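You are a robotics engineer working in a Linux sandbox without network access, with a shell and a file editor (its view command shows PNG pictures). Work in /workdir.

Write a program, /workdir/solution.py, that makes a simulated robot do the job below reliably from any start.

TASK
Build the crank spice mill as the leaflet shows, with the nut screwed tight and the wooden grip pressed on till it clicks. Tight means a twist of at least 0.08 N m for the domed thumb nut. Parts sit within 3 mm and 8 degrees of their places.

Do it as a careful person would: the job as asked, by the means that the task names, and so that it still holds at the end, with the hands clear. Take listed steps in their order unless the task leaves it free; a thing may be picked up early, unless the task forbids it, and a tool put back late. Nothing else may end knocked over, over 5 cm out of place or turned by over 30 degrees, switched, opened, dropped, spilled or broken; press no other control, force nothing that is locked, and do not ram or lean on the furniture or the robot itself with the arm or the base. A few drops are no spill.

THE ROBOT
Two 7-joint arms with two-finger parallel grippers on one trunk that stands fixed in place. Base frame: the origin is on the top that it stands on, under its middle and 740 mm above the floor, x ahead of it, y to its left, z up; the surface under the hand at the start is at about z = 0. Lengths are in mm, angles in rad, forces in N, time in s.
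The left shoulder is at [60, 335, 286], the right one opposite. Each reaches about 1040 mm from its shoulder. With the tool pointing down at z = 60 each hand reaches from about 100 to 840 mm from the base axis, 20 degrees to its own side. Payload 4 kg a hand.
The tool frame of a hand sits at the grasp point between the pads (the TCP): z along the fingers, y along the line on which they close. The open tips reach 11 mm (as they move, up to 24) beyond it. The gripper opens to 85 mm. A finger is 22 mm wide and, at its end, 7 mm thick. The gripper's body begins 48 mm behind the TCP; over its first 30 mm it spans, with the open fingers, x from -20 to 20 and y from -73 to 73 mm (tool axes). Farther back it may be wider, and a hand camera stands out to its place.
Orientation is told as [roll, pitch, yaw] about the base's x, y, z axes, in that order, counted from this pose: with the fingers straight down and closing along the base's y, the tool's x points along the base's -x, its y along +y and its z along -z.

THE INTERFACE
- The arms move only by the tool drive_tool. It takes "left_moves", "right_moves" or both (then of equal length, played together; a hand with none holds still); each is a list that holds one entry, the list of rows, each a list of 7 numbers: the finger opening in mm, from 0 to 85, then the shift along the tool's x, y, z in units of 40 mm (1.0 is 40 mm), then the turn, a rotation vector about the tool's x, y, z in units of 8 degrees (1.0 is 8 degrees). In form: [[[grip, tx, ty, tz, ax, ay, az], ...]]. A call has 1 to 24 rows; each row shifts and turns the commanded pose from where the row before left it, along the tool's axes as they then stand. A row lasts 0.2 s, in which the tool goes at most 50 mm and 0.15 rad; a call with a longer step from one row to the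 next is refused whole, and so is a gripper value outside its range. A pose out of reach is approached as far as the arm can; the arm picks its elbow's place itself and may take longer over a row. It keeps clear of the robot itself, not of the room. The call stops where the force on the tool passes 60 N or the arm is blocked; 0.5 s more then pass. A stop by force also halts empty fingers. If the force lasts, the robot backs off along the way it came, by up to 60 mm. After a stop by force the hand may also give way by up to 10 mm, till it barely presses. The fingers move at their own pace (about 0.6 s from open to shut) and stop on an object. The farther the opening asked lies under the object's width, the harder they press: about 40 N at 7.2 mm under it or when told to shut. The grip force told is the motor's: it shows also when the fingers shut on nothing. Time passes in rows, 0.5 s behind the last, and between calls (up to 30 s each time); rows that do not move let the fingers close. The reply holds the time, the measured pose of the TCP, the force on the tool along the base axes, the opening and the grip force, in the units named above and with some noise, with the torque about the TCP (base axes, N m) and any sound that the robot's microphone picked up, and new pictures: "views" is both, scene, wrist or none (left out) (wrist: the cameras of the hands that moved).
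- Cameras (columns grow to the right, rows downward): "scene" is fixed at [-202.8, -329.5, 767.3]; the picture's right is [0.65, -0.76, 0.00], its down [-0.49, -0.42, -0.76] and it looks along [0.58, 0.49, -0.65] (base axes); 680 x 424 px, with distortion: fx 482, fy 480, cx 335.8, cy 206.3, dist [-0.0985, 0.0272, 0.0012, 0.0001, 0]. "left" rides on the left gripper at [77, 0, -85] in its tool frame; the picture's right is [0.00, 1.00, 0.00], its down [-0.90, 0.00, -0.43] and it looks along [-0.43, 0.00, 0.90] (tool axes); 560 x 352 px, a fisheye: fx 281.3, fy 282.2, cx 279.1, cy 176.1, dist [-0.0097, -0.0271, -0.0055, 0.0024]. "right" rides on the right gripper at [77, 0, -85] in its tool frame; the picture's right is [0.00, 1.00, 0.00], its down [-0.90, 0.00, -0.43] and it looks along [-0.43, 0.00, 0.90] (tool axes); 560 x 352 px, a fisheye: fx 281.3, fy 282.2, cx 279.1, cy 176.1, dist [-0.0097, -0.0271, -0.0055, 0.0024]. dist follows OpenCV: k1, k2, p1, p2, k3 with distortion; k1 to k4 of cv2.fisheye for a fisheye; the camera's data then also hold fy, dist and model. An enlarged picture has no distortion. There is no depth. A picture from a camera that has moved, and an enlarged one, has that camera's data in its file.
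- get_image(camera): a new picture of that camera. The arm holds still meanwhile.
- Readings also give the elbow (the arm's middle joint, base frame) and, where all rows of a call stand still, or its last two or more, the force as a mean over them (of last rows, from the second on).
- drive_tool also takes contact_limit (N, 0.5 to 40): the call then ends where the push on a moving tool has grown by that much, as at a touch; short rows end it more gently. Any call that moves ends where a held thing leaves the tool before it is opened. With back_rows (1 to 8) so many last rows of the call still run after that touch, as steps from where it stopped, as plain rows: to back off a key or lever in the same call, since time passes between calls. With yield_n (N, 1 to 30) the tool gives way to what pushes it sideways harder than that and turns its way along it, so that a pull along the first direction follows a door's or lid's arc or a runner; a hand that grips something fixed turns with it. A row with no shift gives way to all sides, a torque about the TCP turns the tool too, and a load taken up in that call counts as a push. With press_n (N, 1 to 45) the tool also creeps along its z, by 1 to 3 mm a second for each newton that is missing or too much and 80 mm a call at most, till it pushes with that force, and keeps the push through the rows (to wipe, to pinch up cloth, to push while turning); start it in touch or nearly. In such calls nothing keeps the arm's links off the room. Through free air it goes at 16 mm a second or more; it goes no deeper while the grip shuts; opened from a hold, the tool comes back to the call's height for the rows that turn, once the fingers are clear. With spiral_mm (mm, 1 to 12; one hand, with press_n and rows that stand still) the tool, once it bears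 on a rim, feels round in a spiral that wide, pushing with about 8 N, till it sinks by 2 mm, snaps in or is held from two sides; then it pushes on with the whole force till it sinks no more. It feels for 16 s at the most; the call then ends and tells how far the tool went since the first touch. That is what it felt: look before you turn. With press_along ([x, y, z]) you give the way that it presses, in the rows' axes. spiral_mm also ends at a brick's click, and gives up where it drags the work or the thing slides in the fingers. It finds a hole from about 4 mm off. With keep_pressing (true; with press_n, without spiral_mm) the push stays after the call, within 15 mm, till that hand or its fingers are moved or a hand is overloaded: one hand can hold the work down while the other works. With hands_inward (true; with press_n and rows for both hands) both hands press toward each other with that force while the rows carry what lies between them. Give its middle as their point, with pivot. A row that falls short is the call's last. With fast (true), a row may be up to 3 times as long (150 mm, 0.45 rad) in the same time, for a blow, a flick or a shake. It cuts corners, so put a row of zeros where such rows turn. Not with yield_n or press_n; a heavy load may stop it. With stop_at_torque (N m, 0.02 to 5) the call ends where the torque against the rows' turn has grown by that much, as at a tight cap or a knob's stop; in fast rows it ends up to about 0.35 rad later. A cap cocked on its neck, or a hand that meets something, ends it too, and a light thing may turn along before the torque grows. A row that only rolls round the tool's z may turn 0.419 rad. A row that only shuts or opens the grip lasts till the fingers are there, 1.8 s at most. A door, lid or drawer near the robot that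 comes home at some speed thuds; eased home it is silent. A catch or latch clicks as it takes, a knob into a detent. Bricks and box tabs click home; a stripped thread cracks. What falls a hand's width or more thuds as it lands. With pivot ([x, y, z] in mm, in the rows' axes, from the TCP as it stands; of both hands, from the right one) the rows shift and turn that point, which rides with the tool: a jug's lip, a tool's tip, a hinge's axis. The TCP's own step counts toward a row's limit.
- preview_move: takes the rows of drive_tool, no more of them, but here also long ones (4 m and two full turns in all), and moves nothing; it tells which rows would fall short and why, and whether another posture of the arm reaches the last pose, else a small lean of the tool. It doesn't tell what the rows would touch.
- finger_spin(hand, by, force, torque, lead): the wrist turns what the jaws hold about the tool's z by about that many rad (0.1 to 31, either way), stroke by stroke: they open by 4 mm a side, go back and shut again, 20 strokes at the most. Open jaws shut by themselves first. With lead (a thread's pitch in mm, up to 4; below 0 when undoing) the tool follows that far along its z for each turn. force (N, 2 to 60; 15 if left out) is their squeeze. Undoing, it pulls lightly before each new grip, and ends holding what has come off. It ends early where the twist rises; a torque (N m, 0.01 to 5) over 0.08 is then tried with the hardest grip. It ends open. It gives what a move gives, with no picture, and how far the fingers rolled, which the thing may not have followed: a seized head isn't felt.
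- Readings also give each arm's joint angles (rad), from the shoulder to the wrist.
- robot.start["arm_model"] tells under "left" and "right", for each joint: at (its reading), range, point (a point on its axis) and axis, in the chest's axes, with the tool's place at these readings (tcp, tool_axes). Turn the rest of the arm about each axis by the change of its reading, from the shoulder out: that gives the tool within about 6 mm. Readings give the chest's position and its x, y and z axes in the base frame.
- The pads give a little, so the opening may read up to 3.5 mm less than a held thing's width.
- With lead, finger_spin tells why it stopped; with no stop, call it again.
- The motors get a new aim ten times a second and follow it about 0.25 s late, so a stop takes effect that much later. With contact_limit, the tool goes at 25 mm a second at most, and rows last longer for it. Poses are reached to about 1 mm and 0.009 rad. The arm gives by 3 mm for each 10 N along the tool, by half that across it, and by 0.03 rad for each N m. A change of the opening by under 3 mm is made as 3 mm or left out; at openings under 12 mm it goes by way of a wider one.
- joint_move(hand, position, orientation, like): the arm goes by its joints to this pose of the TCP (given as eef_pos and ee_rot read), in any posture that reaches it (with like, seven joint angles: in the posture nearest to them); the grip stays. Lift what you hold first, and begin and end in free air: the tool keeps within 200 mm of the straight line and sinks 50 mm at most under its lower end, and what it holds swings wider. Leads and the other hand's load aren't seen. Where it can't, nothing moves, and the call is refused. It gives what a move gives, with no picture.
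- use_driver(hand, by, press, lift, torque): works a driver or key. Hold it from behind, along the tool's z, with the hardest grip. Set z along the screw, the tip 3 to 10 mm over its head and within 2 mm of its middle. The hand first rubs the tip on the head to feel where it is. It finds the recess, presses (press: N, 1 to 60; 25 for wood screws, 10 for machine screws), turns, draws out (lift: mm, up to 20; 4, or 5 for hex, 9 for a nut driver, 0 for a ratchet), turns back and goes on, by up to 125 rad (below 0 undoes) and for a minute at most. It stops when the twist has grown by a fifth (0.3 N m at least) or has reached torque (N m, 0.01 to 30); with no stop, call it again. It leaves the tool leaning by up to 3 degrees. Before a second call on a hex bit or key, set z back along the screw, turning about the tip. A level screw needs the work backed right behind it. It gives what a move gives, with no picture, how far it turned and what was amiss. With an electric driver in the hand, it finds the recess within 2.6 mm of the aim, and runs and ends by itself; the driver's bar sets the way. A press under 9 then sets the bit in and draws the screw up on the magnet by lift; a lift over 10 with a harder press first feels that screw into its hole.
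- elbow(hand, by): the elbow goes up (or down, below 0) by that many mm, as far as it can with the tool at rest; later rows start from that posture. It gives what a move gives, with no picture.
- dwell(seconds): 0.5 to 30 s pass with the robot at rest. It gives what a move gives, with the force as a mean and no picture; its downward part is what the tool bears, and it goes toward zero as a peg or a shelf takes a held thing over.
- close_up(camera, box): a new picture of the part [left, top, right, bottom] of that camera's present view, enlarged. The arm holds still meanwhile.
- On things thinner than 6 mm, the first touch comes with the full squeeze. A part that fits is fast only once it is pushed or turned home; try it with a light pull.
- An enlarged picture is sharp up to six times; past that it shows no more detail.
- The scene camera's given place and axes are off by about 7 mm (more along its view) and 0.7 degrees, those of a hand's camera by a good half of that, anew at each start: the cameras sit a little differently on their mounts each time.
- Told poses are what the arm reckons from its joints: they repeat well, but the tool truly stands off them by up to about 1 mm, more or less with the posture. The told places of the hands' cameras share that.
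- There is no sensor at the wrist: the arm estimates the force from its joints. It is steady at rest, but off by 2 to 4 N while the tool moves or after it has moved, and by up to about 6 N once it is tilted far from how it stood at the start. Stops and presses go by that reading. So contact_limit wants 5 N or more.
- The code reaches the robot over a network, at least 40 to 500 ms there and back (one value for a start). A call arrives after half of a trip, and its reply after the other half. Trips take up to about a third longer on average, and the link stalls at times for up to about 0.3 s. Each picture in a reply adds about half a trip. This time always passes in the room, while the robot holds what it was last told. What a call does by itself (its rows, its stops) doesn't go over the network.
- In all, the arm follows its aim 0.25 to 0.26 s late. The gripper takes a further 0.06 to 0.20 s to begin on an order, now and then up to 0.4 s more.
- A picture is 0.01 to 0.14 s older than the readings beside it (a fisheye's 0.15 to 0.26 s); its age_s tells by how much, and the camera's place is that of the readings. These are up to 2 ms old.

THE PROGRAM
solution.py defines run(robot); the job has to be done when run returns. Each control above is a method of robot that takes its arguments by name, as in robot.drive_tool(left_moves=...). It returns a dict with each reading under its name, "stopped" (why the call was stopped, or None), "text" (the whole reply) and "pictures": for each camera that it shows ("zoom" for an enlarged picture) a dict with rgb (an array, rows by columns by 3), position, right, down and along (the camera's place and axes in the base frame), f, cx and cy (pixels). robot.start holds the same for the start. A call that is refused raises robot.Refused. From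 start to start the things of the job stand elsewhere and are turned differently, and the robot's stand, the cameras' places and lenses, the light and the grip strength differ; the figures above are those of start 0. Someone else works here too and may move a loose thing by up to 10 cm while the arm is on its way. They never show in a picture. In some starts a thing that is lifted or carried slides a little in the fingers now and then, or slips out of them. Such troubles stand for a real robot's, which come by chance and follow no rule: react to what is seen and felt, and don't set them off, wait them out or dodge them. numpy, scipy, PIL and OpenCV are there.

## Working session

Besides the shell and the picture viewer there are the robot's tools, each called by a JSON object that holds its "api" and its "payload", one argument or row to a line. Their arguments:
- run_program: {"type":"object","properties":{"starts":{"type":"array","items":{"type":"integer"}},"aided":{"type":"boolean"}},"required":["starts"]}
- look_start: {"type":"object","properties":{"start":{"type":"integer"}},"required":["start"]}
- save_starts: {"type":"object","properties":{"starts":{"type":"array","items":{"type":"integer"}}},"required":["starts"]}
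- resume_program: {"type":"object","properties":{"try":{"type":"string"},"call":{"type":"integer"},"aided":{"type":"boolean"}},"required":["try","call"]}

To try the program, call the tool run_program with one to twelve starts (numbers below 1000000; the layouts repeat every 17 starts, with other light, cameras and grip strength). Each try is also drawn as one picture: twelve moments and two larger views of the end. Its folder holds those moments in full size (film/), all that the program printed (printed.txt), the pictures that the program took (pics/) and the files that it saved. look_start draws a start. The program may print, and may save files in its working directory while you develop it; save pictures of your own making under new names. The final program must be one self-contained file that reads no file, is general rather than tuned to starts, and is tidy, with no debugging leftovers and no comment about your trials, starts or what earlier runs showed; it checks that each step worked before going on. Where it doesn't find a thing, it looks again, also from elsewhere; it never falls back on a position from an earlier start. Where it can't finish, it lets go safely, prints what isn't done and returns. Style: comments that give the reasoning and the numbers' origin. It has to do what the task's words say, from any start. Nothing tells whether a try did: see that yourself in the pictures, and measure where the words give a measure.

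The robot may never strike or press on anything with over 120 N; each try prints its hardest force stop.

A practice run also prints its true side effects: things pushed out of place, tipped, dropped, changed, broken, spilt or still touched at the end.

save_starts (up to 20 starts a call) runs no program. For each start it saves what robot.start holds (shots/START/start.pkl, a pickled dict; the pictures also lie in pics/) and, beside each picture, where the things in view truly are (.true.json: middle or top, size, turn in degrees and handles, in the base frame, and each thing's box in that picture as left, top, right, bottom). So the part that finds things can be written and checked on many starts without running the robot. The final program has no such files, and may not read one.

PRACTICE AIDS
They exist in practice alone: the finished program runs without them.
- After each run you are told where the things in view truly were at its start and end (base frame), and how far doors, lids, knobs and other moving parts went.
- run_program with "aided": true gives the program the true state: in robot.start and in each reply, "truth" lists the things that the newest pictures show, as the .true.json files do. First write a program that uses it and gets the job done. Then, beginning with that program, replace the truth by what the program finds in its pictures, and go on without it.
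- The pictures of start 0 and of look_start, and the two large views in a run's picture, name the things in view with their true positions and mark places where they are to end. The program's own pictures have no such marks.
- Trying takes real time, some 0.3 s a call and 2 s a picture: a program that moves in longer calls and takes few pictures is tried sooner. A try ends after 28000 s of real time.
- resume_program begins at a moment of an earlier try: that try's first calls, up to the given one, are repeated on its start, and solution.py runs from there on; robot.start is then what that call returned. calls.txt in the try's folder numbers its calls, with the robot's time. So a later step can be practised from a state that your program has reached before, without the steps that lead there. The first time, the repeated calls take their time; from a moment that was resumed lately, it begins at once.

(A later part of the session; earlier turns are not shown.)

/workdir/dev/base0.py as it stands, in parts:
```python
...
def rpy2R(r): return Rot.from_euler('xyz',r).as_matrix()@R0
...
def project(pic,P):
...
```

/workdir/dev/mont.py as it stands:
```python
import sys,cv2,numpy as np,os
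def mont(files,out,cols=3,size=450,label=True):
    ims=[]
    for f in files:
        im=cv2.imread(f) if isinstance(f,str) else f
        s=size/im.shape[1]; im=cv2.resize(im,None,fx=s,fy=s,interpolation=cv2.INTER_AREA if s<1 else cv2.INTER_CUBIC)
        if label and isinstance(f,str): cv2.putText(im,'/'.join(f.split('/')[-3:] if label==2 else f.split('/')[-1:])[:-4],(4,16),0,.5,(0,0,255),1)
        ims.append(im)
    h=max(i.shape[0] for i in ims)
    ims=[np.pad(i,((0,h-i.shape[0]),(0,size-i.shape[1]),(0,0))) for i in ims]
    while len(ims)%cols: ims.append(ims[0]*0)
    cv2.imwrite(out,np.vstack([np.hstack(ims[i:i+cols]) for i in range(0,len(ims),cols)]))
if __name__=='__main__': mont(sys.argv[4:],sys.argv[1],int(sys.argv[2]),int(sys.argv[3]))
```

View /tmp/a.png

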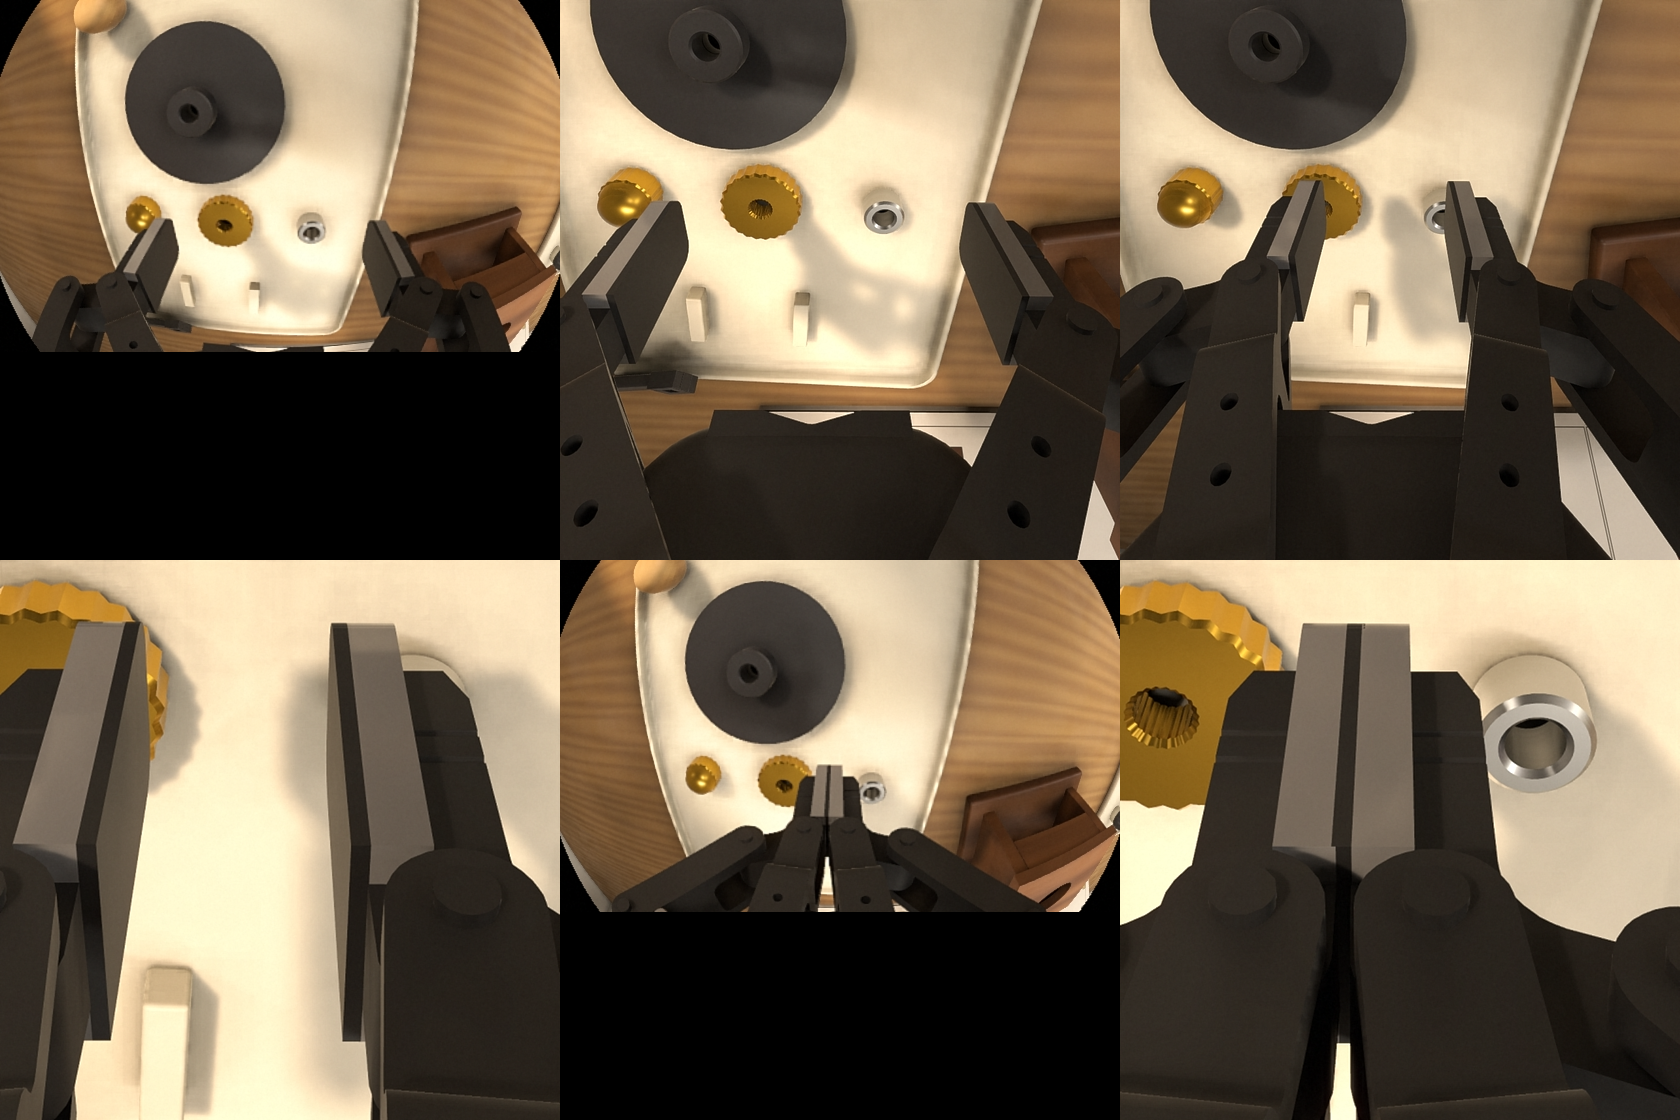

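```bash
cd /workdir; cat > /tmp/cal.py <<'E'
import sys,pickle,time; sys.path.insert(0,'dev')
from base0 import *
from scipy.optimize import least_squares
D=pickle.load(open('runs/004_start0/D.pkl','rb'))
def unproj(pic,uv):
    x=(uv[:,0]-pic['cx'])/pic['f']; y=(uv[:,1]-pic['cy'])/pic.get('fy',pic['f'])
    if pic.get('model')=='fisheye':
        r=np.hypot(x,y)+1e-12; t=r.copy(); k=pic['dist']
        for _ in range(10): t=r/(1+k[0]*t**2+k[1]*t**4+k[2]*t**6+k[3]*t**8)
        return np.stack([x/r*np.sin(t),y/r*np.sin(t),np.cos(t)],-1)
    v=np.stack([x,y,np.ones_like(x)],-1); return v/np.linalg.norm(v,axis=1)[:,None]
def camR(pic):
    M=np.stack([pic['right'],pic['down'],pic['along']],1); u,_,vt=np.linalg.svd(M); return u@vt
for d in D[::3]:
    p=np.array(d['last']['right_eef_pos']); R=rpy2R(d['last']['right_ee_rot'])
    print(d['tag'],np.round(R.T@(d['pic']['position']-p),2),np.round(Rot.from_matrix(R.T@camR(d['pic'])).as_euler('zyx'),4))
V=[d['pic'] for d in D if d['tag'].startswith('cal') and not d['tag'].startswith('calz')]
# ortho-rectify on z=5 and match
def ortho(pic,z=5,s=1.0):
    xs=np.arange(100,640,s); ys=np.arange(-300,300,s); X,Y=np.meshgrid(xs,ys)
    P=np.stack([X,Y,X*0+z],-1).reshape(-1,3); uv=project(pic,P).reshape(*X.shape,2).astype(np.float32)
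    return cv2.remap(pic['rgb'],uv[...,0],uv[...,1],cv2.INTER_CUBIC),uv
from mont import mont
mont([v['rgb'][:,:,::-1] for v in V],'/tmp/a.png',3,560)
sift=cv2.SIFT_create(contrastThreshold=0.015,enable_precise_upscale=True)
F=[]
for v in V:
    g=cv2.cvtColor(v['rgb'],cv2.COLOR_RGB2GRAY); m=np.full(g.shape,255,np.uint8); m[210:]=0; m[210:335,200:360]=255
    k,de=sift.detectAndCompute(g,m); F.append((unproj(v,np.array([a.pt for a in k])),de)); print(len(k),end=' ')
M=[]
bf=cv2.BFMatcher()
for i in range(len(V)):
    for j in range(i):
        for a,b in bf.knnMatch(F[i][1],F[j][1],k=2):
            if a.distance<.75*b.distance: M.append((i,j,*F[i][0][a.queryIdx],*F[j][0][a.trainIdx]))
M=np.array(M); print(len(M))
Rs=np.array([camR(v) for v in V]); Ps=np.array([v['position'] for v in V])
def res(x,M):
    R=Rs@Rot.from_rotvec(x[3:]/1000).as_matrix(); P=Ps+Rs@x[:3]
    i,j=M[:,0].astype(int),M[:,1].astype(int)
    a=np.einsum('nij,nj->ni',R[i],M[:,2:5]); b=np.einsum('nij,nj->ni',R[j],M[:,5:8]); t=P[j]-P[i]
    e=np.einsum('ni,ni->n',np.cross(a,b),t)
    return 281*e/np.sqrt((np.cross(a,t)**2).sum(1)+(np.cross(b,t)**2).sum(1))
M=M[np.linalg.norm(Ps[M[:,0].astype(int)]-Ps[M[:,1].astype(int)],axis=1)>20]
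M=M[abs(res(np.zeros(6),M))<8]
r=least_squares(res,np.zeros(6),args=(M,),loss='cauchy',f_scale=.4)
print(len(M),r.x,np.median(abs(res(r.x,M))),np.median(abs(res(r.x*0,M))),np.sqrt(np.diag(np.linalg.inv(r.jac.T@r.jac)))*.4)
x=r.x
for d in D:
    if d['tag'].startswith('gz'):
        pic=d['pic']; p=np.array(d['last']['right_eef_pos']); R=rpy2R(d['last']['right_ee_rot'])
        Rc=camR(pic); pc=R.T@(pic['position']+Rc@x[:3]-p); Rc=R.T@Rc@Rot.from_rotvec(x[3:]/1000).as_matrix()
        q=dict(pic,position=pc,right=Rc[:,0],down=Rc[:,1],along=Rc[:,2])
        Y,Z=np.meshgrid(np.arange(-70,70,.1),np.arange(30,-40,-.1)); uv=project(q,np.stack([Y*0+11,Y,Z],-1).reshape(-1,3)).reshape(*Y.shape,2).astype(np.float32)
        im=cv2.remap(pic['rgb'][:,:,::-1],uv[...,0],uv[...,1],cv2.INTER_LINEAR); im=np.uint8(255*(im/255.)**.7)
        im[::100]=(0,255,0); im[:,::100]=(0,255,0)
        cv2.imwrite(f'/tmp/{d["tag"]}.png',im)
cv2.imwrite('/tmp/b.png',np.vstack([cv2.imread(f'/tmp/gz{g}.png')[30:640] for g in(85,40)]+[np.hstack([cv2.imread(f'/tmp/gz{g}.png')[30:640,350:1050] for g in(20,0)])]))
E
python3 /tmp/cal.py
```

```text
g85 [ 76.46   1.07 -85.21] [ 1.573e+00 -4.448e-01  1.300e-03]
gz60 [ 76.46   1.07 -85.31] [ 1.5731e+00 -4.4480e-01  1.3000e-03]
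g20 [ 76.46   1.07 -85.21] [ 1.573e+00 -4.448e-01  1.400e-03]
gz10 [ 76.46   1.07 -85.31] [ 1.5731e+00 -4.4480e-01  1.4000e-03]
cal0_200_0 [ 76.36   1.59 -84.97] [ 1.5732 -0.4447  0.0037]
calz0.8_200_0 [ 75.65   1.09 -84.92] [ 1.575  -0.4447  0.0035]
cal2.4_200_0 [ 75.4   -0.72 -85.6 ] [ 1.573  -0.4421  0.0034]
calz3.1_200_0 [ 75.66  -0.89 -85.07] [ 1.5739 -0.4447  0.0017]
cal1.6_280_0 [ 75.65  -0.61 -85.  ] [ 1.5732e+00 -4.4390e-01  5.0000e-04]
calz1.6_200_0.4 [ 7.638e+01  7.000e-02 -8.550e+01] [ 1.5726 -0.4492  0.0027]
667 822 922 1034 1058 570 1115 533 1115 4530
3268 [ 3.64845219  1.0787393   2.01388257  0.17531053  6.47206003 -5.6237775 ] 0.41570955884770444 1.0973526305161059 [0.14151741 0.17772786 0.24945217 0.3890614  0.47008389 0.45499042]
```

View /tmp/b.png

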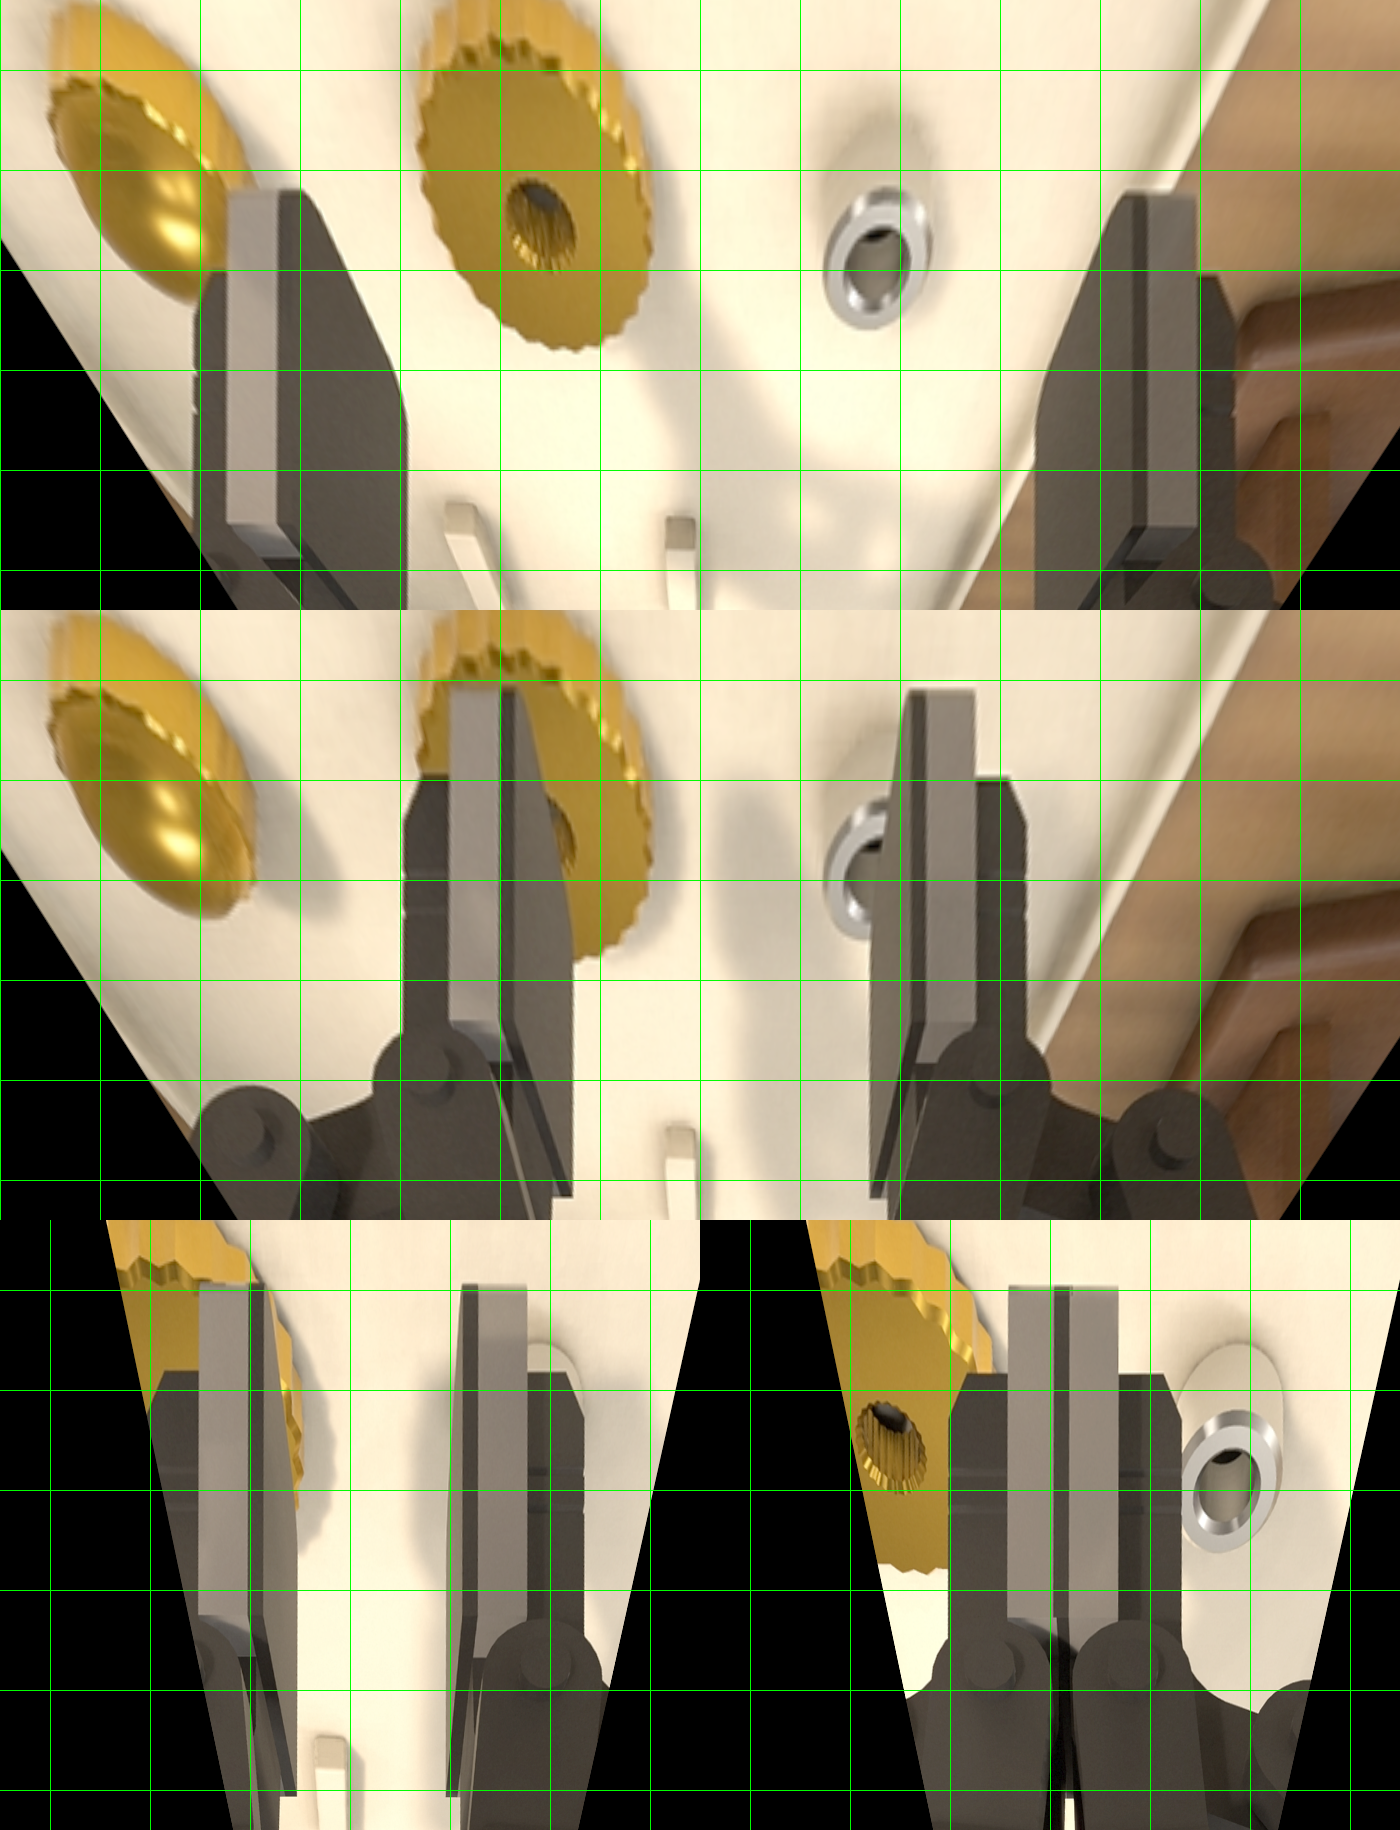

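```bash
cd /workdir; cat > /tmp/e.py <<'E'
import sys,pickle; sys.path.insert(0,'dev')
from base0 import *
np.set_printoptions(suppress=True,linewidth=200)
def camR(pic):
    M=np.stack([pic['right'],pic['down'],pic['along']],1); u,_,vt=np.linalg.svd(M); return u@vt
for i in range(17):
    s=pickle.load(open(f'shots/{i}/start.pkl','rb')); o=[]
    for h in('left','right'):
        pic=s['pictures'][h]; p=np.array(s[h+'_eef_pos']); R=rpy2R(s[h+'_ee_rot'])
        o+=[np.round(R.T@(pic['position']-p),1),np.round(Rot.from_matrix(R.T@camR(pic)).as_euler('zyx'),4),pic['f'],pic['cx'],pic['cy'],pic['rgb'].shape[:2],pic.get('model')]
    print(i,*o)
D=pickle.load(open('runs/004_start0/D.pkl','rb'))
for d in D[10:]:
    p=np.array(d['last']['right_eef_pos']); R=rpy2R(d['last']['right_ee_rot'])
    print(d['tag'],np.round(d['pic']['position']-p-R@[77,0,-85],2))
E
python3 /tmp/e.py
```

```text
0 [ 78.2   0.1 -85.1] [ 1.5731 -0.4456  0.0009] 281.3 279.1 176.1 (352, 560) fisheye [ 76.6   1.  -85.5] [ 1.5725 -0.4454  0.0013] 281.3 279.1 176.1 (352, 560) fisheye
1 [ 76.5  -1.3 -85.4] [ 1.5704 -0.4448 -0.0003] 281.3 279.1 176.1 (352, 560) fisheye [ 78.3   0.1 -85.1] [ 1.5717 -0.4456  0.0011] 281.3 279.1 176.1 (352, 560) fisheye
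2 [ 77.   -1.3 -85. ] [ 1.5698 -0.4463  0.0005] 281.3 279.1 176.1 (352, 560) fisheye [ 78.2   0.3 -85. ] [ 1.5696 -0.4463 -0.0002] 281.3 279.1 176.1 (352, 560) fisheye
3 [ 78.    0.1 -85.3] [ 1.5693 -0.4457 -0.002 ] 281.3 279.1 176.1 (352, 560) fisheye [ 76.5   1.  -85.2] [ 1.5701 -0.4453 -0.0014] 281.3 279.1 176.1 (352, 560) fisheye
4 [ 75.6   0.2 -85.1] [ 1.5702 -0.4433 -0.    ] 281.3 279.1 176.1 (352, 560) fisheye [ 76.8  -1.1 -85.3] [ 1.5692 -0.4444 -0.0001] 281.3 279.1 176.1 (352, 560) fisheye
5 [ 77.9   1.1 -85. ] [ 1.5725 -0.4473  0.0003] 281.3 279.1 176.1 (352, 560) fisheye [ 75.6   0.6 -84.9] [ 1.5717 -0.4473  0.0007] 281.3 279.1 176.1 (352, 560) fisheye
6 [ 77.5   1.8 -85.5] [ 1.572  -0.446   0.0008] 281.3 279.1 176.1 (352, 560) fisheye [ 75.4  -0.1 -85.2] [ 1.5703 -0.4463 -0.0006] 281.3 279.1 176.1 (352, 560) fisheye
7 [ 77.7   1.6 -85.4] [ 1.5732 -0.4458  0.0016] 281.3 279.1 176.1 (352, 560) fisheye [ 75.6   0.2 -85.4] [ 1.5726 -0.4455  0.001 ] 281.3 279.1 176.1 (352, 560) fisheye
8 [ 77.2  -1.5 -85.5] [ 1.5724 -0.444  -0.0001] 281.3 279.1 176.1 (352, 560) fisheye [ 77.8   0.8 -85.5] [ 1.5717 -0.4443 -0.0004] 281.3 279.1 176.1 (352, 560) fisheye
9 [ 76.2  -1.5 -84.9] [ 1.5696 -0.4462  0.0019] 281.3 279.1 176.1 (352, 560) fisheye [ 77.9  -0.2 -85.3] [ 1.5683 -0.4459  0.0003] 281.3 279.1 176.1 (352, 560) fisheye
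10 [ 77.9   1.6 -85.2] [ 1.5724 -0.4466  0.0013] 281.3 279.1 176.1 (352, 560) fisheye [ 75.2   0.6 -85.6] [ 1.5713 -0.4448  0.0011] 281.3 279.1 176.1 (352, 560) fisheye
11 [ 75.4   0.8 -85.1] [ 1.5704 -0.4466 -0.0007] 281.3 279.1 176.1 (352, 560) fisheye [ 76.4  -1.3 -85.4] [ 1.5698 -0.4454 -0.0011] 281.3 279.1 176.1 (352, 560) fisheye
12 [ 76.   -0.7 -85.1] [ 1.5695 -0.4449  0.0001] 281.3 279.1 176.1 (352, 560) fisheye [ 77.9  -0.8 -85.2] [ 1.568  -0.4447 -0.0017] 281.3 279.1 176.1 (352, 560) fisheye
13 [ 77.1   0.9 -85. ] [ 1.571  -0.4439  0.0015] 281.3 279.1 176.1 (352, 560) fisheye [ 75.7   0.2 -85.2] [ 1.5705 -0.445   0.0016] 281.3 279.1 176.1 (352, 560) fisheye
14 [ 75.8  -0.6 -85.1] [ 1.573  -0.4453 -0.0001] 281.3 279.1 176.1 (352, 560) fisheye [ 77.4  -1.1 -85.2] [ 1.572  -0.4444 -0.0011] 281.3 279.1 176.1 (352, 560) fisheye
15 [ 76.1  -0.5 -85.3] [ 1.5723 -0.4456  0.001 ] 281.3 279.1 176.1 (352, 560) fisheye [ 77.7  -1.  -85.1] [ 1.572  -0.4453  0.002 ] 281.3 279.1 176.1 (352, 560) fisheye
16 [ 78.1   0.6 -85.3] [ 1.5721 -0.4464 -0.0007] 281.3 279.1 176.1 (352, 560) fisheye [ 76.5   0.8 -84.9] [ 1.573  -0.4462  0.0004] 281.3 279.1 176.1 (352, 560) fisheye
g0 [0.54 1.07 0.21]
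gz0 [0.54 1.07 0.21]
cal0_200_0 [ 0.65  1.59 -0.03]
calz0_200_0 [ 0.65  1.69 -0.13]
cal0.8_200_0 [ 0.26  1.62 -0.08]
calz0.8_200_0 [ 0.16  1.72 -0.08]
cal1.6_200_0 [ 0.12  1.39 -0.05]
calz1.6_200_0 [ 0.02  1.29 -0.05]
cal2.4_200_0 [-0.01  1.75  0.6 ]
calz2.4_200_0 [-0.01  1.75  0.7 ]
cal3.1_200_0 [0.25 1.59 0.17]
calz3.1_200_0 [0.25 1.59 0.07]
cal1.6_120_0 [0.6  0.9  0.55]
calz1.6_120_0 [0.6  1.   0.65]
cal1.6_280_0 [0.57 1.37 0.  ]
calz1.6_280_0 [ 0.57  1.27 -0.2 ]
cal1.6_200_0.4 [-0.19  1.06  0.11]
calz1.6_200_0.4 [-0.09  0.76  0.21]
cal1.6_200_-0.3 [0.31 1.05 0.54]
calz1.6_200_-0.3 [0.31 1.15 0.44]
```

```bash
cd /workdir; cat > /tmp/o.py <<'E'
import sys,pickle; sys.path.insert(0,'dev')
from base0 import *
from mont import mont
out=[]
for i in (2,7,5,16,12,1):
    s=pickle.load(open(f'shots/{i}/start.pkl','rb')); pic=s['pictures']['scene']
    X,Y=np.meshgrid(np.arange(900,-200,-2.),np.arange(900,-900,-2.),indexing='ij')
    uv=project(pic,np.stack([X,Y,X*0],-1).reshape(-1,3)).reshape(*X.shape,2).astype(np.float32)
    im=cv2.remap(pic['rgb'][:,:,::-1],uv[...,0],uv[...,1],cv2.INTER_LINEAR)
    im[::50]=im[::50]//2+np.uint8([0,120,0]); im[:,::50]=im[:,::50]//2+np.uint8([0,120,0]); im[450]=255; im[:,450]=255
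    cv2.putText(im,str(i),(10,30),0,1,(0,0,255),2); out.append(im)
mont(out,'/tmp/a.png',2,750)
E
python3 /tmp/o.py
```

```text
(no output)
```

View /tmp/a.png

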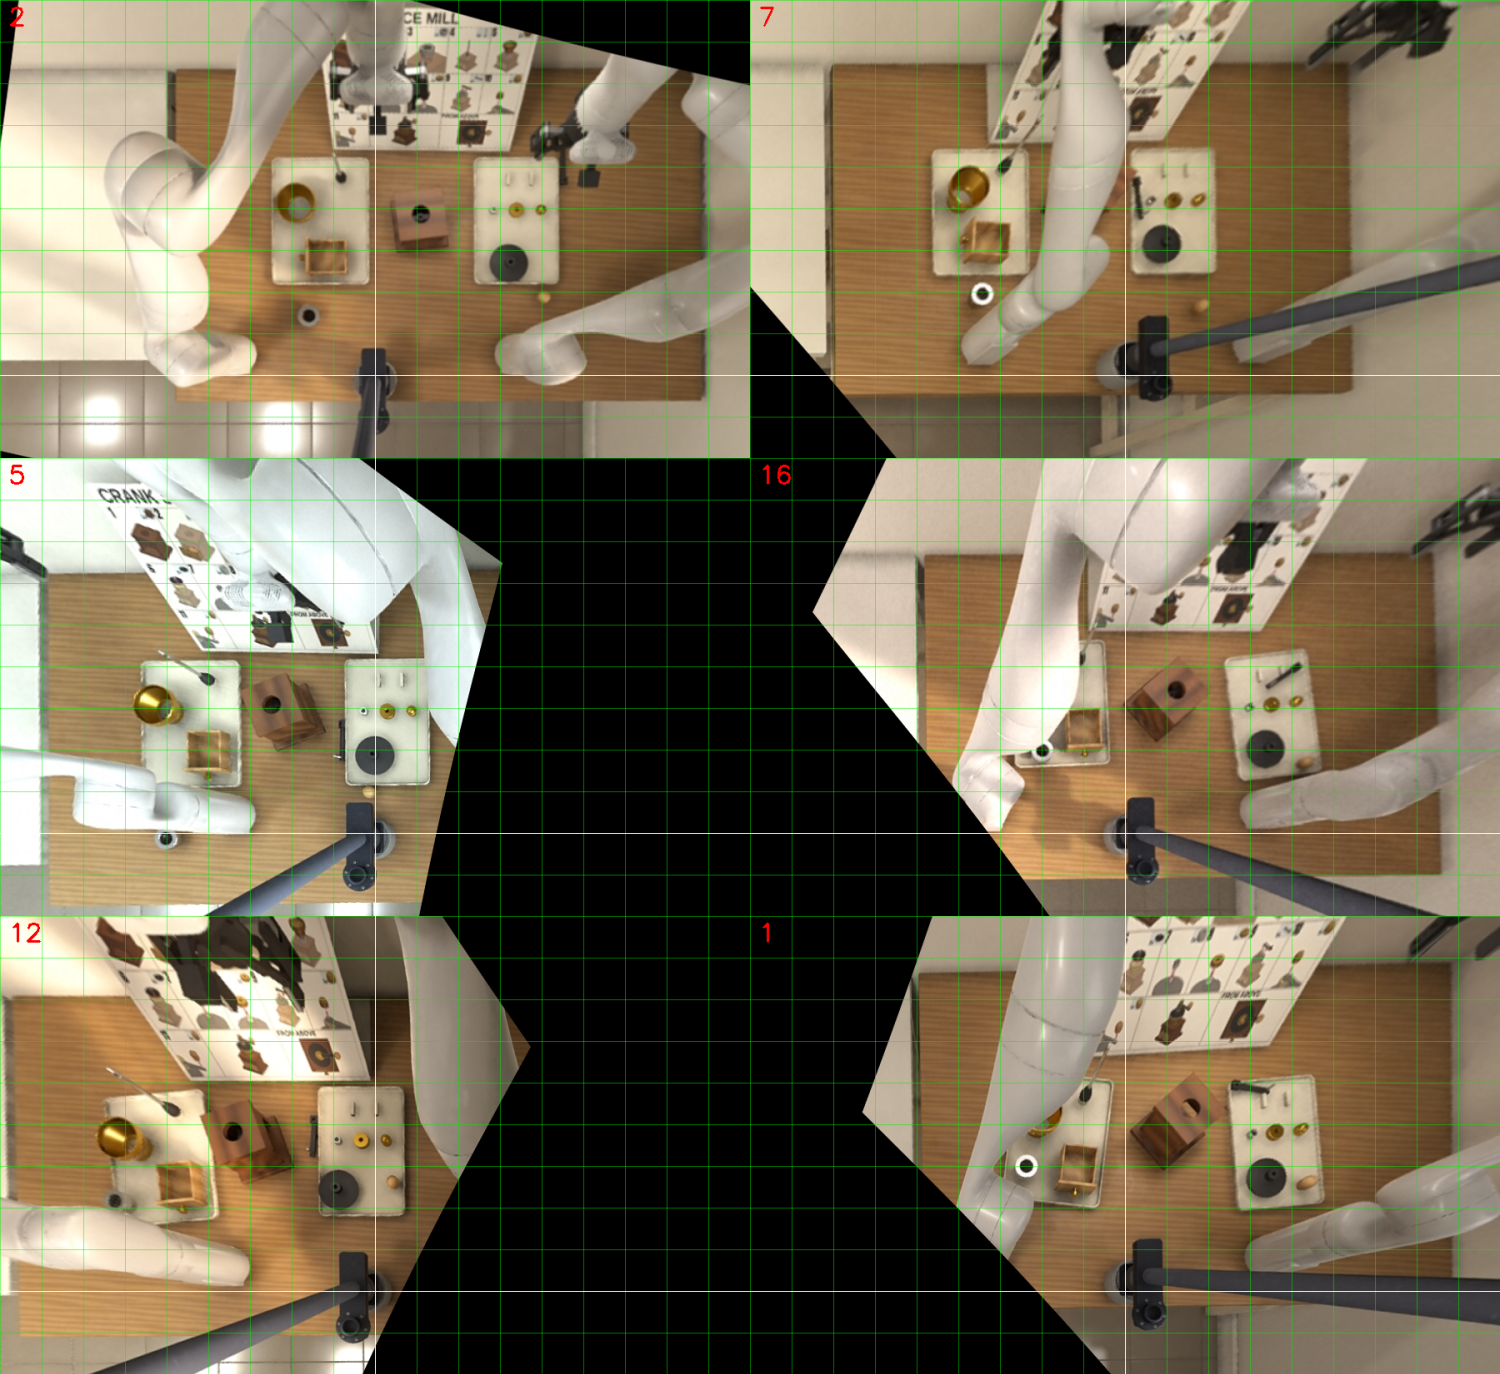

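```bash
cd /workdir; cat > dev/p1_frames.py <<'E'
import cv2
import numpy as np
from scipy.optimize import least_squares
from scipy.spatial.transform import Rotation

# ======================================================================================
# Frames. A pose is a 4 x 4 matrix; lengths are in mm and angles in rad.
# ======================================================================================

UP = np.array([0.0, 0.0, 1.0])
FINGERS_DOWN = np.diag([-1.0, 1.0, -1.0])  # the tool's axes at roll = pitch = yaw = 0


class Trouble(Exception):
    """A step didn't work out. The text says what was seen or felt."""


def pose(rotation=None, place=(0, 0, 0)):
    matrix = np.eye(4)
    if rotation is not None:
        matrix[:3, :3] = rotation
    matrix[:3, 3] = place
    return matrix


def inverse(frame):
    return pose(frame[:3, :3].T, -frame[:3, :3].T @ frame[:3, 3])


def carry(frame, points):
    """Points given in a frame, told in that frame's parent."""
    return np.asarray(points, float) @ frame[:3, :3].T + frame[:3, 3]


def shifted(frame, by):
    return pose(frame[:3, :3], frame[:3, 3] + by)


def turn(vector):
    return Rotation.from_rotvec(np.array(vector, float)).as_matrix()


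def turn_vector(rotation):
    return Rotation.from_matrix(rotation).as_rotvec()


def about_z(angle):
    return turn([0, 0, angle])


def unit(vectors):
    vectors = np.asarray(vectors, float)
    return vectors / (np.linalg.norm(vectors, axis=-1, keepdims=True) + 1e-12)


def wrap(angle, period=2 * np.pi):
    return (angle + period / 2) % period - period / 2


def heading(vector):
    return np.arctan2(vector[1], vector[0])


def level(angle):
    """The level unit vector with that heading."""
    return np.array([np.cos(angle), np.sin(angle), 0.0])


def angle_between(a, b):
    return np.arctan2(np.linalg.norm(np.cross(a, b)), np.dot(a, b))


def turn_onto(a, b):
    """The shortest turn that takes direction a to direction b."""
    return turn(unit(np.cross(a, b)) * angle_between(a, b))


def downward(yaw, lean=0.0):
    """Tool axes with the fingers down, then leant about the line on which they close.
    A lean below 0 swings the fingertips ahead, away from the camera's side."""
    return about_z(yaw) @ turn([0, lean, 0]) @ FINGERS_DOWN


def split_turn(rotation):
    """Tool axes as (tilt vector, yaw): first the yaw, then the tilt off the vertical."""
    tilt = turn_onto(-UP, rotation[:, 2])
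    return turn_vector(tilt), heading(-(tilt.T @ rotation)[:, 0])


def blend(a, b, share):
    between = turn_vector(a[:3, :3].T @ b[:3, :3])
    return pose(a[:3, :3] @ turn(share * between), a[:3, 3] + share * (b[:3, 3] - a[:3, 3]))


def gap(a, b):
    """How far two poses are apart, as (mm, rad)."""
    return (np.linalg.norm(a[:3, 3] - b[:3, 3]),
            np.linalg.norm(turn_vector(a[:3, :3].T @ b[:3, :3])))


E
cat > dev/p2_view.py <<'E'
# ======================================================================================
# Pictures
# ======================================================================================

def told_camera(picture):
    axes = np.stack([picture["right"], picture["down"], picture["along"]], axis=1)
    return pose(Rotation.from_matrix(axes).as_matrix(), picture["position"])


class View:
    """A picture with its lens and its place. A hand camera's place is reckoned from the
    tool's pose and the arm's mount, so that a later calibration improves old views too."""

    def __init__(self, picture, arm=None):
        self.rgb = np.ascontiguousarray(picture["rgb"])
        self.focal = np.array([picture["f"], picture.get("fy", picture["f"])], float)
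        self.centre = np.array([picture["cx"], picture["cy"]], float)
        self.lens = picture.get("model")
        self.dist = picture.get("dist")
        self.size = np.array(self.rgb.shape[1::-1])
        self.told = told_camera(picture)
        self.arm = arm
        self.tool = arm.pose if arm else None
        self.opening = arm.width if arm else None

    @property
    def camera(self):
        return self.tool @ self.arm.mount if self.arm else self.told

    def project(self, points):
        """Pixels of points of the base frame."""
        return self.pixels(carry(inverse(self.camera), points))

    def pixels(self, points):
        """Pixels of points of the camera's frame, by OpenCV's lens models."""
        across, depth = points[..., :2], points[..., 2:]
        if self.lens == "fisheye":
            radius = np.linalg.norm(across, axis=-1, keepdims=True) + 1e-9
            angle = np.minimum(np.arctan2(radius, depth), 1.5)
            flat = across / radius * angle * np.polyval([*self.dist[::-1], 1], angle ** 2)
        else:
            flat = across / np.maximum(depth, 1e-3)
            if self.lens:
                k1, k2, p1, p2, k3 = self.dist
                x, y = flat[..., :1], flat[..., 1:]
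                r2 = x * x + y * y
                skew = np.concatenate([2 * p1 * x * y + p2 * (r2 + 2 * x * x),
                                       2 * p2 * x * y + p1 * (r2 + 2 * y * y)], axis=-1)
                flat = flat * np.polyval([k3, k2, k1, 1], r2) + skew
        return flat * self.focal + self.centre

    def rays(self, pixels):
        """Unit rays in the camera's frame, for a fisheye or an enlarged picture."""
        flat = (np.asarray(pixels, float) - self.centre) / self.focal
        if self.lens != "fisheye":
            return unit(np.concatenate([flat, np.ones_like(flat[..., :1])], axis=-1))
        radius = angle = np.linalg.norm(flat, axis=-1, keepdims=True) + 1e-9
        for _ in range(10):
            angle = radius / np.polyval([*self.dist[::-1], 1], angle ** 2)
        return np.concatenate([flat / radius * np.sin(angle), np.cos(angle)], axis=-1)

    def shows(self, pixels, margin=2):
        inside = np.all((pixels >= margin) & (pixels <= self.size - 1 - margin), axis=-1)
        if self.lens == "fisheye":  # its corners are black beyond about 1 rad off the axis
            inside &= np.linalg.norm((pixels - self.centre) / self.focal, axis=-1) < 0.97
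        return inside


def sample(image, pixels):
    """An image's values at an array of pixel places with two leading axes."""
    pixels = pixels.astype(np.float32)
    return cv2.remap(image, pixels[..., 0], pixels[..., 1], cv2.INTER_LINEAR,
                     borderMode=cv2.BORDER_REPLICATE)


E
cat > dev/p5_arm.py <<'E'
# ======================================================================================
# Arms
# ======================================================================================

ROW_MM, ROW_RAD = 40.0, np.radians(8)  # the units of a row of drive_tool
MOST_ROWS = 24
UPPER_ARM, FOREARM, HAND = 421.0, 314.0, 310.0  # between the joints' points in arm_model
NOMINAL_MOUNT = pose(np.array([[0, -0.9024, -0.431], [1, 0, 0], [0, -0.431, 0.9024]]),
                     [77, 0, -85])


class Rig:
    """The robot with its latest readings."""

    def __init__(self, robot):
        self.robot = robot
        self.reading = robot.start
        self.left, self.right = Arm(self, "left"), Arm(self, "right")
        self.arms = (self.left, self.right)

    def call(self, control, **arguments):
        try:
            self.reading = getattr(self.robot, control)(**arguments)
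        except self.robot.Refused as refusal:
            raise Trouble(f"{control} was refused: {refusal}") from refusal
        return self.reading


class Arm:
    """One arm, its gripper and its camera."""

    def __init__(self, rig, side):
        self.rig, self.side = rig, side
        model = rig.robot.start["arm_model"][side]
        self.shoulder = np.add(rig.reading["chest position"], model["point"][1])
        self.roll_sign = np.sign(np.dot(model["axis"][6], -np.array(model["tool_axes"][2])))
        self.mount = NOMINAL_MOUNT.copy()  # the camera in the tool's frame
        self.aim = self.pose  # rows count from the commanded pose, so it is kept track of
        self.opening = min(85.0, self.width)

    def read(self, name):
        return np.array(self.rig.reading[f"{self.side}_{name}"], float)

    @property
    def pose(self):
        axes = Rotation.from_euler("xyz", self.read("ee_rot")).as_matrix() @ FINGERS_DOWN
        return pose(axes, self.read("eef_pos"))

    @property
    def width(self):
        return float(self.read("grip_width"))

    # ---------------------------------------------------------------- reach

    def posture(self, tool):
        """(shoulder to wrist distance, wrist bend, wrist roll) with the elbow straight up.
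        The roll is 0 with the camera on the side away from the shoulder."""
        fingers = tool[:3, 2]
        span = tool[:3, 3] - HAND * fingers - self.shoulder
        stretch = np.linalg.norm(span)
        sideways = level(heading(span) + np.pi / 2)
        cosine = (stretch ** 2 + FOREARM ** 2 - UPPER_ARM ** 2) / (2 * stretch * FOREARM)
        forearm = turn(sideways * np.arccos(np.clip(cosine, -1, 1))) @ unit(span)
        hinge = unit(np.cross(forearm, fingers))
        hinge = hinge if hinge @ sideways >= 0 else -hinge
        roll = np.arctan2(np.cross(-hinge, tool[:3, 1]) @ -fingers, -hinge @ tool[:3, 1])
        return stretch, angle_between(forearm, fingers), roll

    def strain(self, tool):
        """0 well inside the joints' ranges, 1 or more at their ends. The elbow's range gives
        stretches of 244 to 735 mm; the wrist bends by 2.04 and rolls by 3.05 rad."""
        stretch, bend, roll = self.posture(tool)
        return max(0.0, (300 - stretch) / 45, (stretch - 680) / 47, (bend - 1.7) / 0.3,
                   (abs(roll) - 2.3) / 0.65)

    # ---------------------------------------------------------------- moves

    def rows_to(self, goals, step, turn_step):
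        """Rows, and the pose after each, that lead through the goals in straight lines."""
        rows, here = [], self.aim
        for goal in goals:
            distance, angle = gap(here, goal)
            count = int(max(1, np.ceil(distance / step), np.ceil(angle / turn_step)))
            start = here
            for k in range(1, count + 1):
                there = blend(start, goal, k / count)
                change = inverse(here) @ there
                numbers = [self.opening, *change[:3, 3] / ROW_MM,
                           *turn_vector(change[:3, :3]) / ROW_RAD]
                rows.append(([float(number) for number in numbers], there))
                here = there
        return rows

    def drive(self, *goals, step=35.0, turn_step=0.13, rest=0, **options):
        """Go through the goals; `rest` rows more let the arm come to a stand. Returns why
        the move was stopped, or None."""
        rows = self.rows_to(list(goals) + [goals[-1]] * rest, step, turn_step)
        for first in range(0, len(rows), MOST_ROWS):
            part = rows[first:first + MOST_ROWS]
            moves = {f"{self.side}_moves": [[row for row, _ in part]]}
            stopped = self.rig.call("drive_tool", **moves, **options)["stopped"]
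            self.aim = part[-1][1]
            if stopped:
                self.aim = self.pose
                return stopped
        return None

    def go(self, *goals, **options):
        """A move through free air, which has to arrive."""
        stopped = self.drive(*goals, **options)
        distance, angle = gap(self.pose, goals[-1])
        if stopped or distance > 5 or angle > 0.04:
            self.aim = self.pose
            raise Trouble(f"the {self.side} hand fell {distance:.0f} mm and {angle:.2f} rad "
                          f"short ({stopped or 'out of reach'})")

    def settle(self, goal, within=0.25, tries=5):
        """The joints stick by up to 1 mm; the readings show that, so aim off against it."""
        for _ in range(tries):
            distance, angle = gap(self.pose, goal)
            if distance < within and angle < 0.006:
                return
            here = self.pose
            axes = blend(pose(), pose(goal[:3, :3] @ here[:3, :3].T), 0.7)[:3, :3]
            self.drive(pose(axes @ self.aim[:3, :3],
                            self.aim[:3, 3] + 0.7 * (goal[:3, 3] - here[:3, 3])), rest=1)

    def sweep(self, start, goal):
        """Poses from start to goal, turning the way round that keeps the wrist's roll in its
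        range, and bowed out where the straight line passes too near the shoulder."""
        (tilt_a, yaw_a), (tilt_b, yaw_b) = split_turn(start[:3, :3]), split_turn(goal[:3, :3])
        a, b = (frame[:3, 3] - HAND * frame[:3, 2] - self.shoulder for frame in (start, goal))
        roll = self.roll_sign * self.read("joint angles")[6]
        swing = wrap(heading(b) - heading(a))
        expected = self.posture(goal)[2] - roll + swing
        yawing = expected + wrap(yaw_b - yaw_a - expected)
        count = int(max(1, np.ceil(gap(start, goal)[0] / 33), np.ceil(abs(yawing) / 0.12),
                        np.ceil(np.linalg.norm(tilt_b - tilt_a) / 0.1)))
        nearest = min(300.0, np.linalg.norm(a[:2]), np.linalg.norm(b[:2]))
        path = []
        for share in np.arange(1, count + 1) / count:
            axes = turn(tilt_a + share * (tilt_b - tilt_a)) @ downward(yaw_a + share * yawing)
            place = start[:3, 3] + share * (goal[:3, 3] - start[:3, 3])
            wrist = (place - HAND * axes[:, 2] - self.shoulder) * [1, 1, 0]
            path.append(pose(axes, place + unit(wrist) * max(0, nearest - np.linalg.norm(wrist))))
        return path

    def travel(self, goal, height=0.0, **options):
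        """Up to that height (or the higher end's), across, and down to the goal."""
        height = max(height, self.aim[2, 3], goal[2, 3])
        start = shifted(self.aim, UP * (height - self.aim[2, 3]))
        above = shifted(goal, UP * (height - goal[2, 3]))
        self.go(start, *self.sweep(start, above), goal, rest=2, **options)

    def jaws(self, opening):
        self.opening = float(np.clip(opening, 0, 85))
        self.drive(self.aim)

    # ---------------------------------------------------------------- looks

    def snap(self):
        return View(self.rig.robot.get_image(camera=self.side)["pictures"][self.side], self)

    def zoom(self, points):
        """An enlarged picture of the patch that holds these points; None if out of sight."""
        whole = View(self.rig.robot.start["pictures"][self.side], self)
        pixels = whole.project(points)
        low, high = pixels.min(axis=0), pixels.max(axis=0)
        half = max(np.max(high - low) / 2, 32)  # a smaller patch would show no more detail
        low = np.maximum((low + high) / 2 - half, 0), np.minimum((low + high) / 2 + half, whole.size)
        box = np.round(np.concatenate(low)).astype(int)
        if min(box[2:] - box[:2]) < 24:
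            return None
        return View(self.rig.robot.close_up(camera=self.side, box=box.tolist())["pictures"]["zoom"],
                    self)

    def looking_at(self, point, distance, yaw, slant, lean=0.0):
        """The tool pose from which the camera sees a point from that far, along a line that
        is `slant` off the vertical."""
        axes = downward(yaw, lean)
        sight = np.sin(slant) * level(yaw) - np.cos(slant) * UP
        return pose(axes, point - distance * sight - axes @ self.mount[:3, 3])


E
cat > dev/dbg.py <<'E'

import pickle
np.set_printoptions(suppress=True,precision=2,linewidth=200)
def show(a,tag=''):
    l=a.rig.reading; h=a.side
    print(tag,h[0],'t',l['time'],'pos',l[h+'_eef_pos'],'lag',np.round(a.pose[:3,3]-a.aim[:3,3],1),'rot',l[h+'_ee_rot'],'F',l[h+'_force'],'T',l[h+'_wrist_torque'],'w',l[h+'_grip_width'],'gf',l[h+'_grasp_force'],'J',np.round(l[h+'_joint angles'],2),'stop',l['stopped'])
def freeze(v,tag=None):
    ok,b=cv2.imencode('.png',v.rgb)
    return dict(tag=tag,png=b.tobytes(),focal=v.focal,centre=v.centre,lens=v.lens,dist=v.dist,told=v.told,side=v.arm.side if v.arm else None,tool=v.tool,opening=v.opening,mount=v.arm.mount.copy() if v.arm else None)
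def ball(c,r): return np.array(c,float)+r*np.vstack([np.eye(3),-np.eye(3)])
E
cat > dev/exp.py <<'E'
def run(robot):
    rig=Rig(robot); D=[]
    T={t['name']:t for t in robot.start['truth']}
    L,R=rig.left,rig.right
    def look(a,name,c,r,d,yaw,slant,lean=0,h=200,wide=False,extra=()):
        g=a.looking_at(np.array(c,float),d,yaw,slant,lean)
        print(name,'posture',np.array(a.posture(g)),'strain',round(a.strain(g),2))
        try: a.travel(g,h)
        except Trouble as e: print(e)
        a.drive(a.aim); show(a,name)
        if wide: D.append(freeze(a.snap(),'wide'))
        for n,cc,rr in [(name,c,r)]+list(extra):
            v=a.zoom(ball(cc,rr))
            if v: D.append(freeze(v,n))
    C={n:np.array(t['centre']) for n,t in T.items()}
    R.travel(pose(downward(0),[330,-150,280]))
    for yaw,sl,lean in [(-1.6,0.05,0),(-1.6,.55,0),(-.3,.55,0),(-2.8,.55,0),(-4.2,.55,0)]:
        look(L,'brass hopper',C['brass hopper'],52,290,yaw,sl,lean,wide=True,extra=[('ring burr',C['ring burr'],32),('grounds drawer',C['grounds drawer'],70)])
    look(L,'brass hopper',C['brass hopper'],52,240,-1.5,1.1,-.7)
    for yaw,sl,lean in [(-1.6,0.05,0),(-1.6,.55,0),(-2.8,.55,0),(-1.4,1.1,-.7)]:
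        look(L,'ring burr',C['ring burr'],32,230,yaw,sl,lean)
    for yaw,sl,lean in [(-1.6,0.05,0),(-1.6,.55,0),(-3.0,.55,0),(-4.5,.55,0),(-5.0,1.0,-.6)]:
        look(L,'grounds drawer',C['grounds drawer'],68,260,yaw,sl,lean)
    sp=C['burr spindle']
    for yaw,sl,lean in [(-1.6,0.1,0),(-1.6,.6,0),(-.3,.6,0),(-1.6,1.2,-.9),(-.8,1.2,-.9)]:
        look(L,'tip',sp+[0,0,60],18,170,yaw,sl,lean,h=220,extra=[('cone',sp-[0,0,50],32)])
    b=C['mill body']
    for yaw,sl,lean in [(-1.6,0.02,0),(-1.6,.5,0),(-.6,.5,0)]:
        look(L,'mill body',b,85,290,yaw,sl,lean,extra=[('bore',b+[0,0,30],25)],wide=True)
    L.travel(pose(downward(-1),[330,520,280]))
    for yaw,sl,lean in [(0.15,0.02,0),(0.15,.55,0),(0.15,1.1,-.7),(0.6,1.1,-.7)]:
        look(R,'mill body',b,85,280,yaw,sl,lean,extra=[('bore',b+[0,0,30],25)],wide=True)
    small=[('spacer collar',14),('setting ring',24),('domed thumb nut',18),('hopper cover',52),('crank grip',22),('crank arm',55)]
    for yaw,sl,lean in [(-1.,0.05,0),(-1.,.55,0),(-2.5,.55,0),(-4.4,.55,0),(-4.6,1.1,-.7)]:
        look(R,'crank tray',C['setting ring'],150,260,yaw,sl,lean,wide=True,extra=[(n,C[n],r) for n,r in small])
    for n,r in small[3:]:
        for yaw,sl,lean in [(-4.4,0.05,0),(-4.4,.55,0),(-4.6,1.1,-.7)]:
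            look(R,n,C[n],r,220,yaw,sl,lean)
    pickle.dump(D,open('D.pkl','wb'))
E
cat dev/p1_frames.py dev/p2_view.py dev/p5_arm.py dev/dbg.py dev/exp.py > solution.py; python3 -c "import solution"
```

```text
(no output)
```

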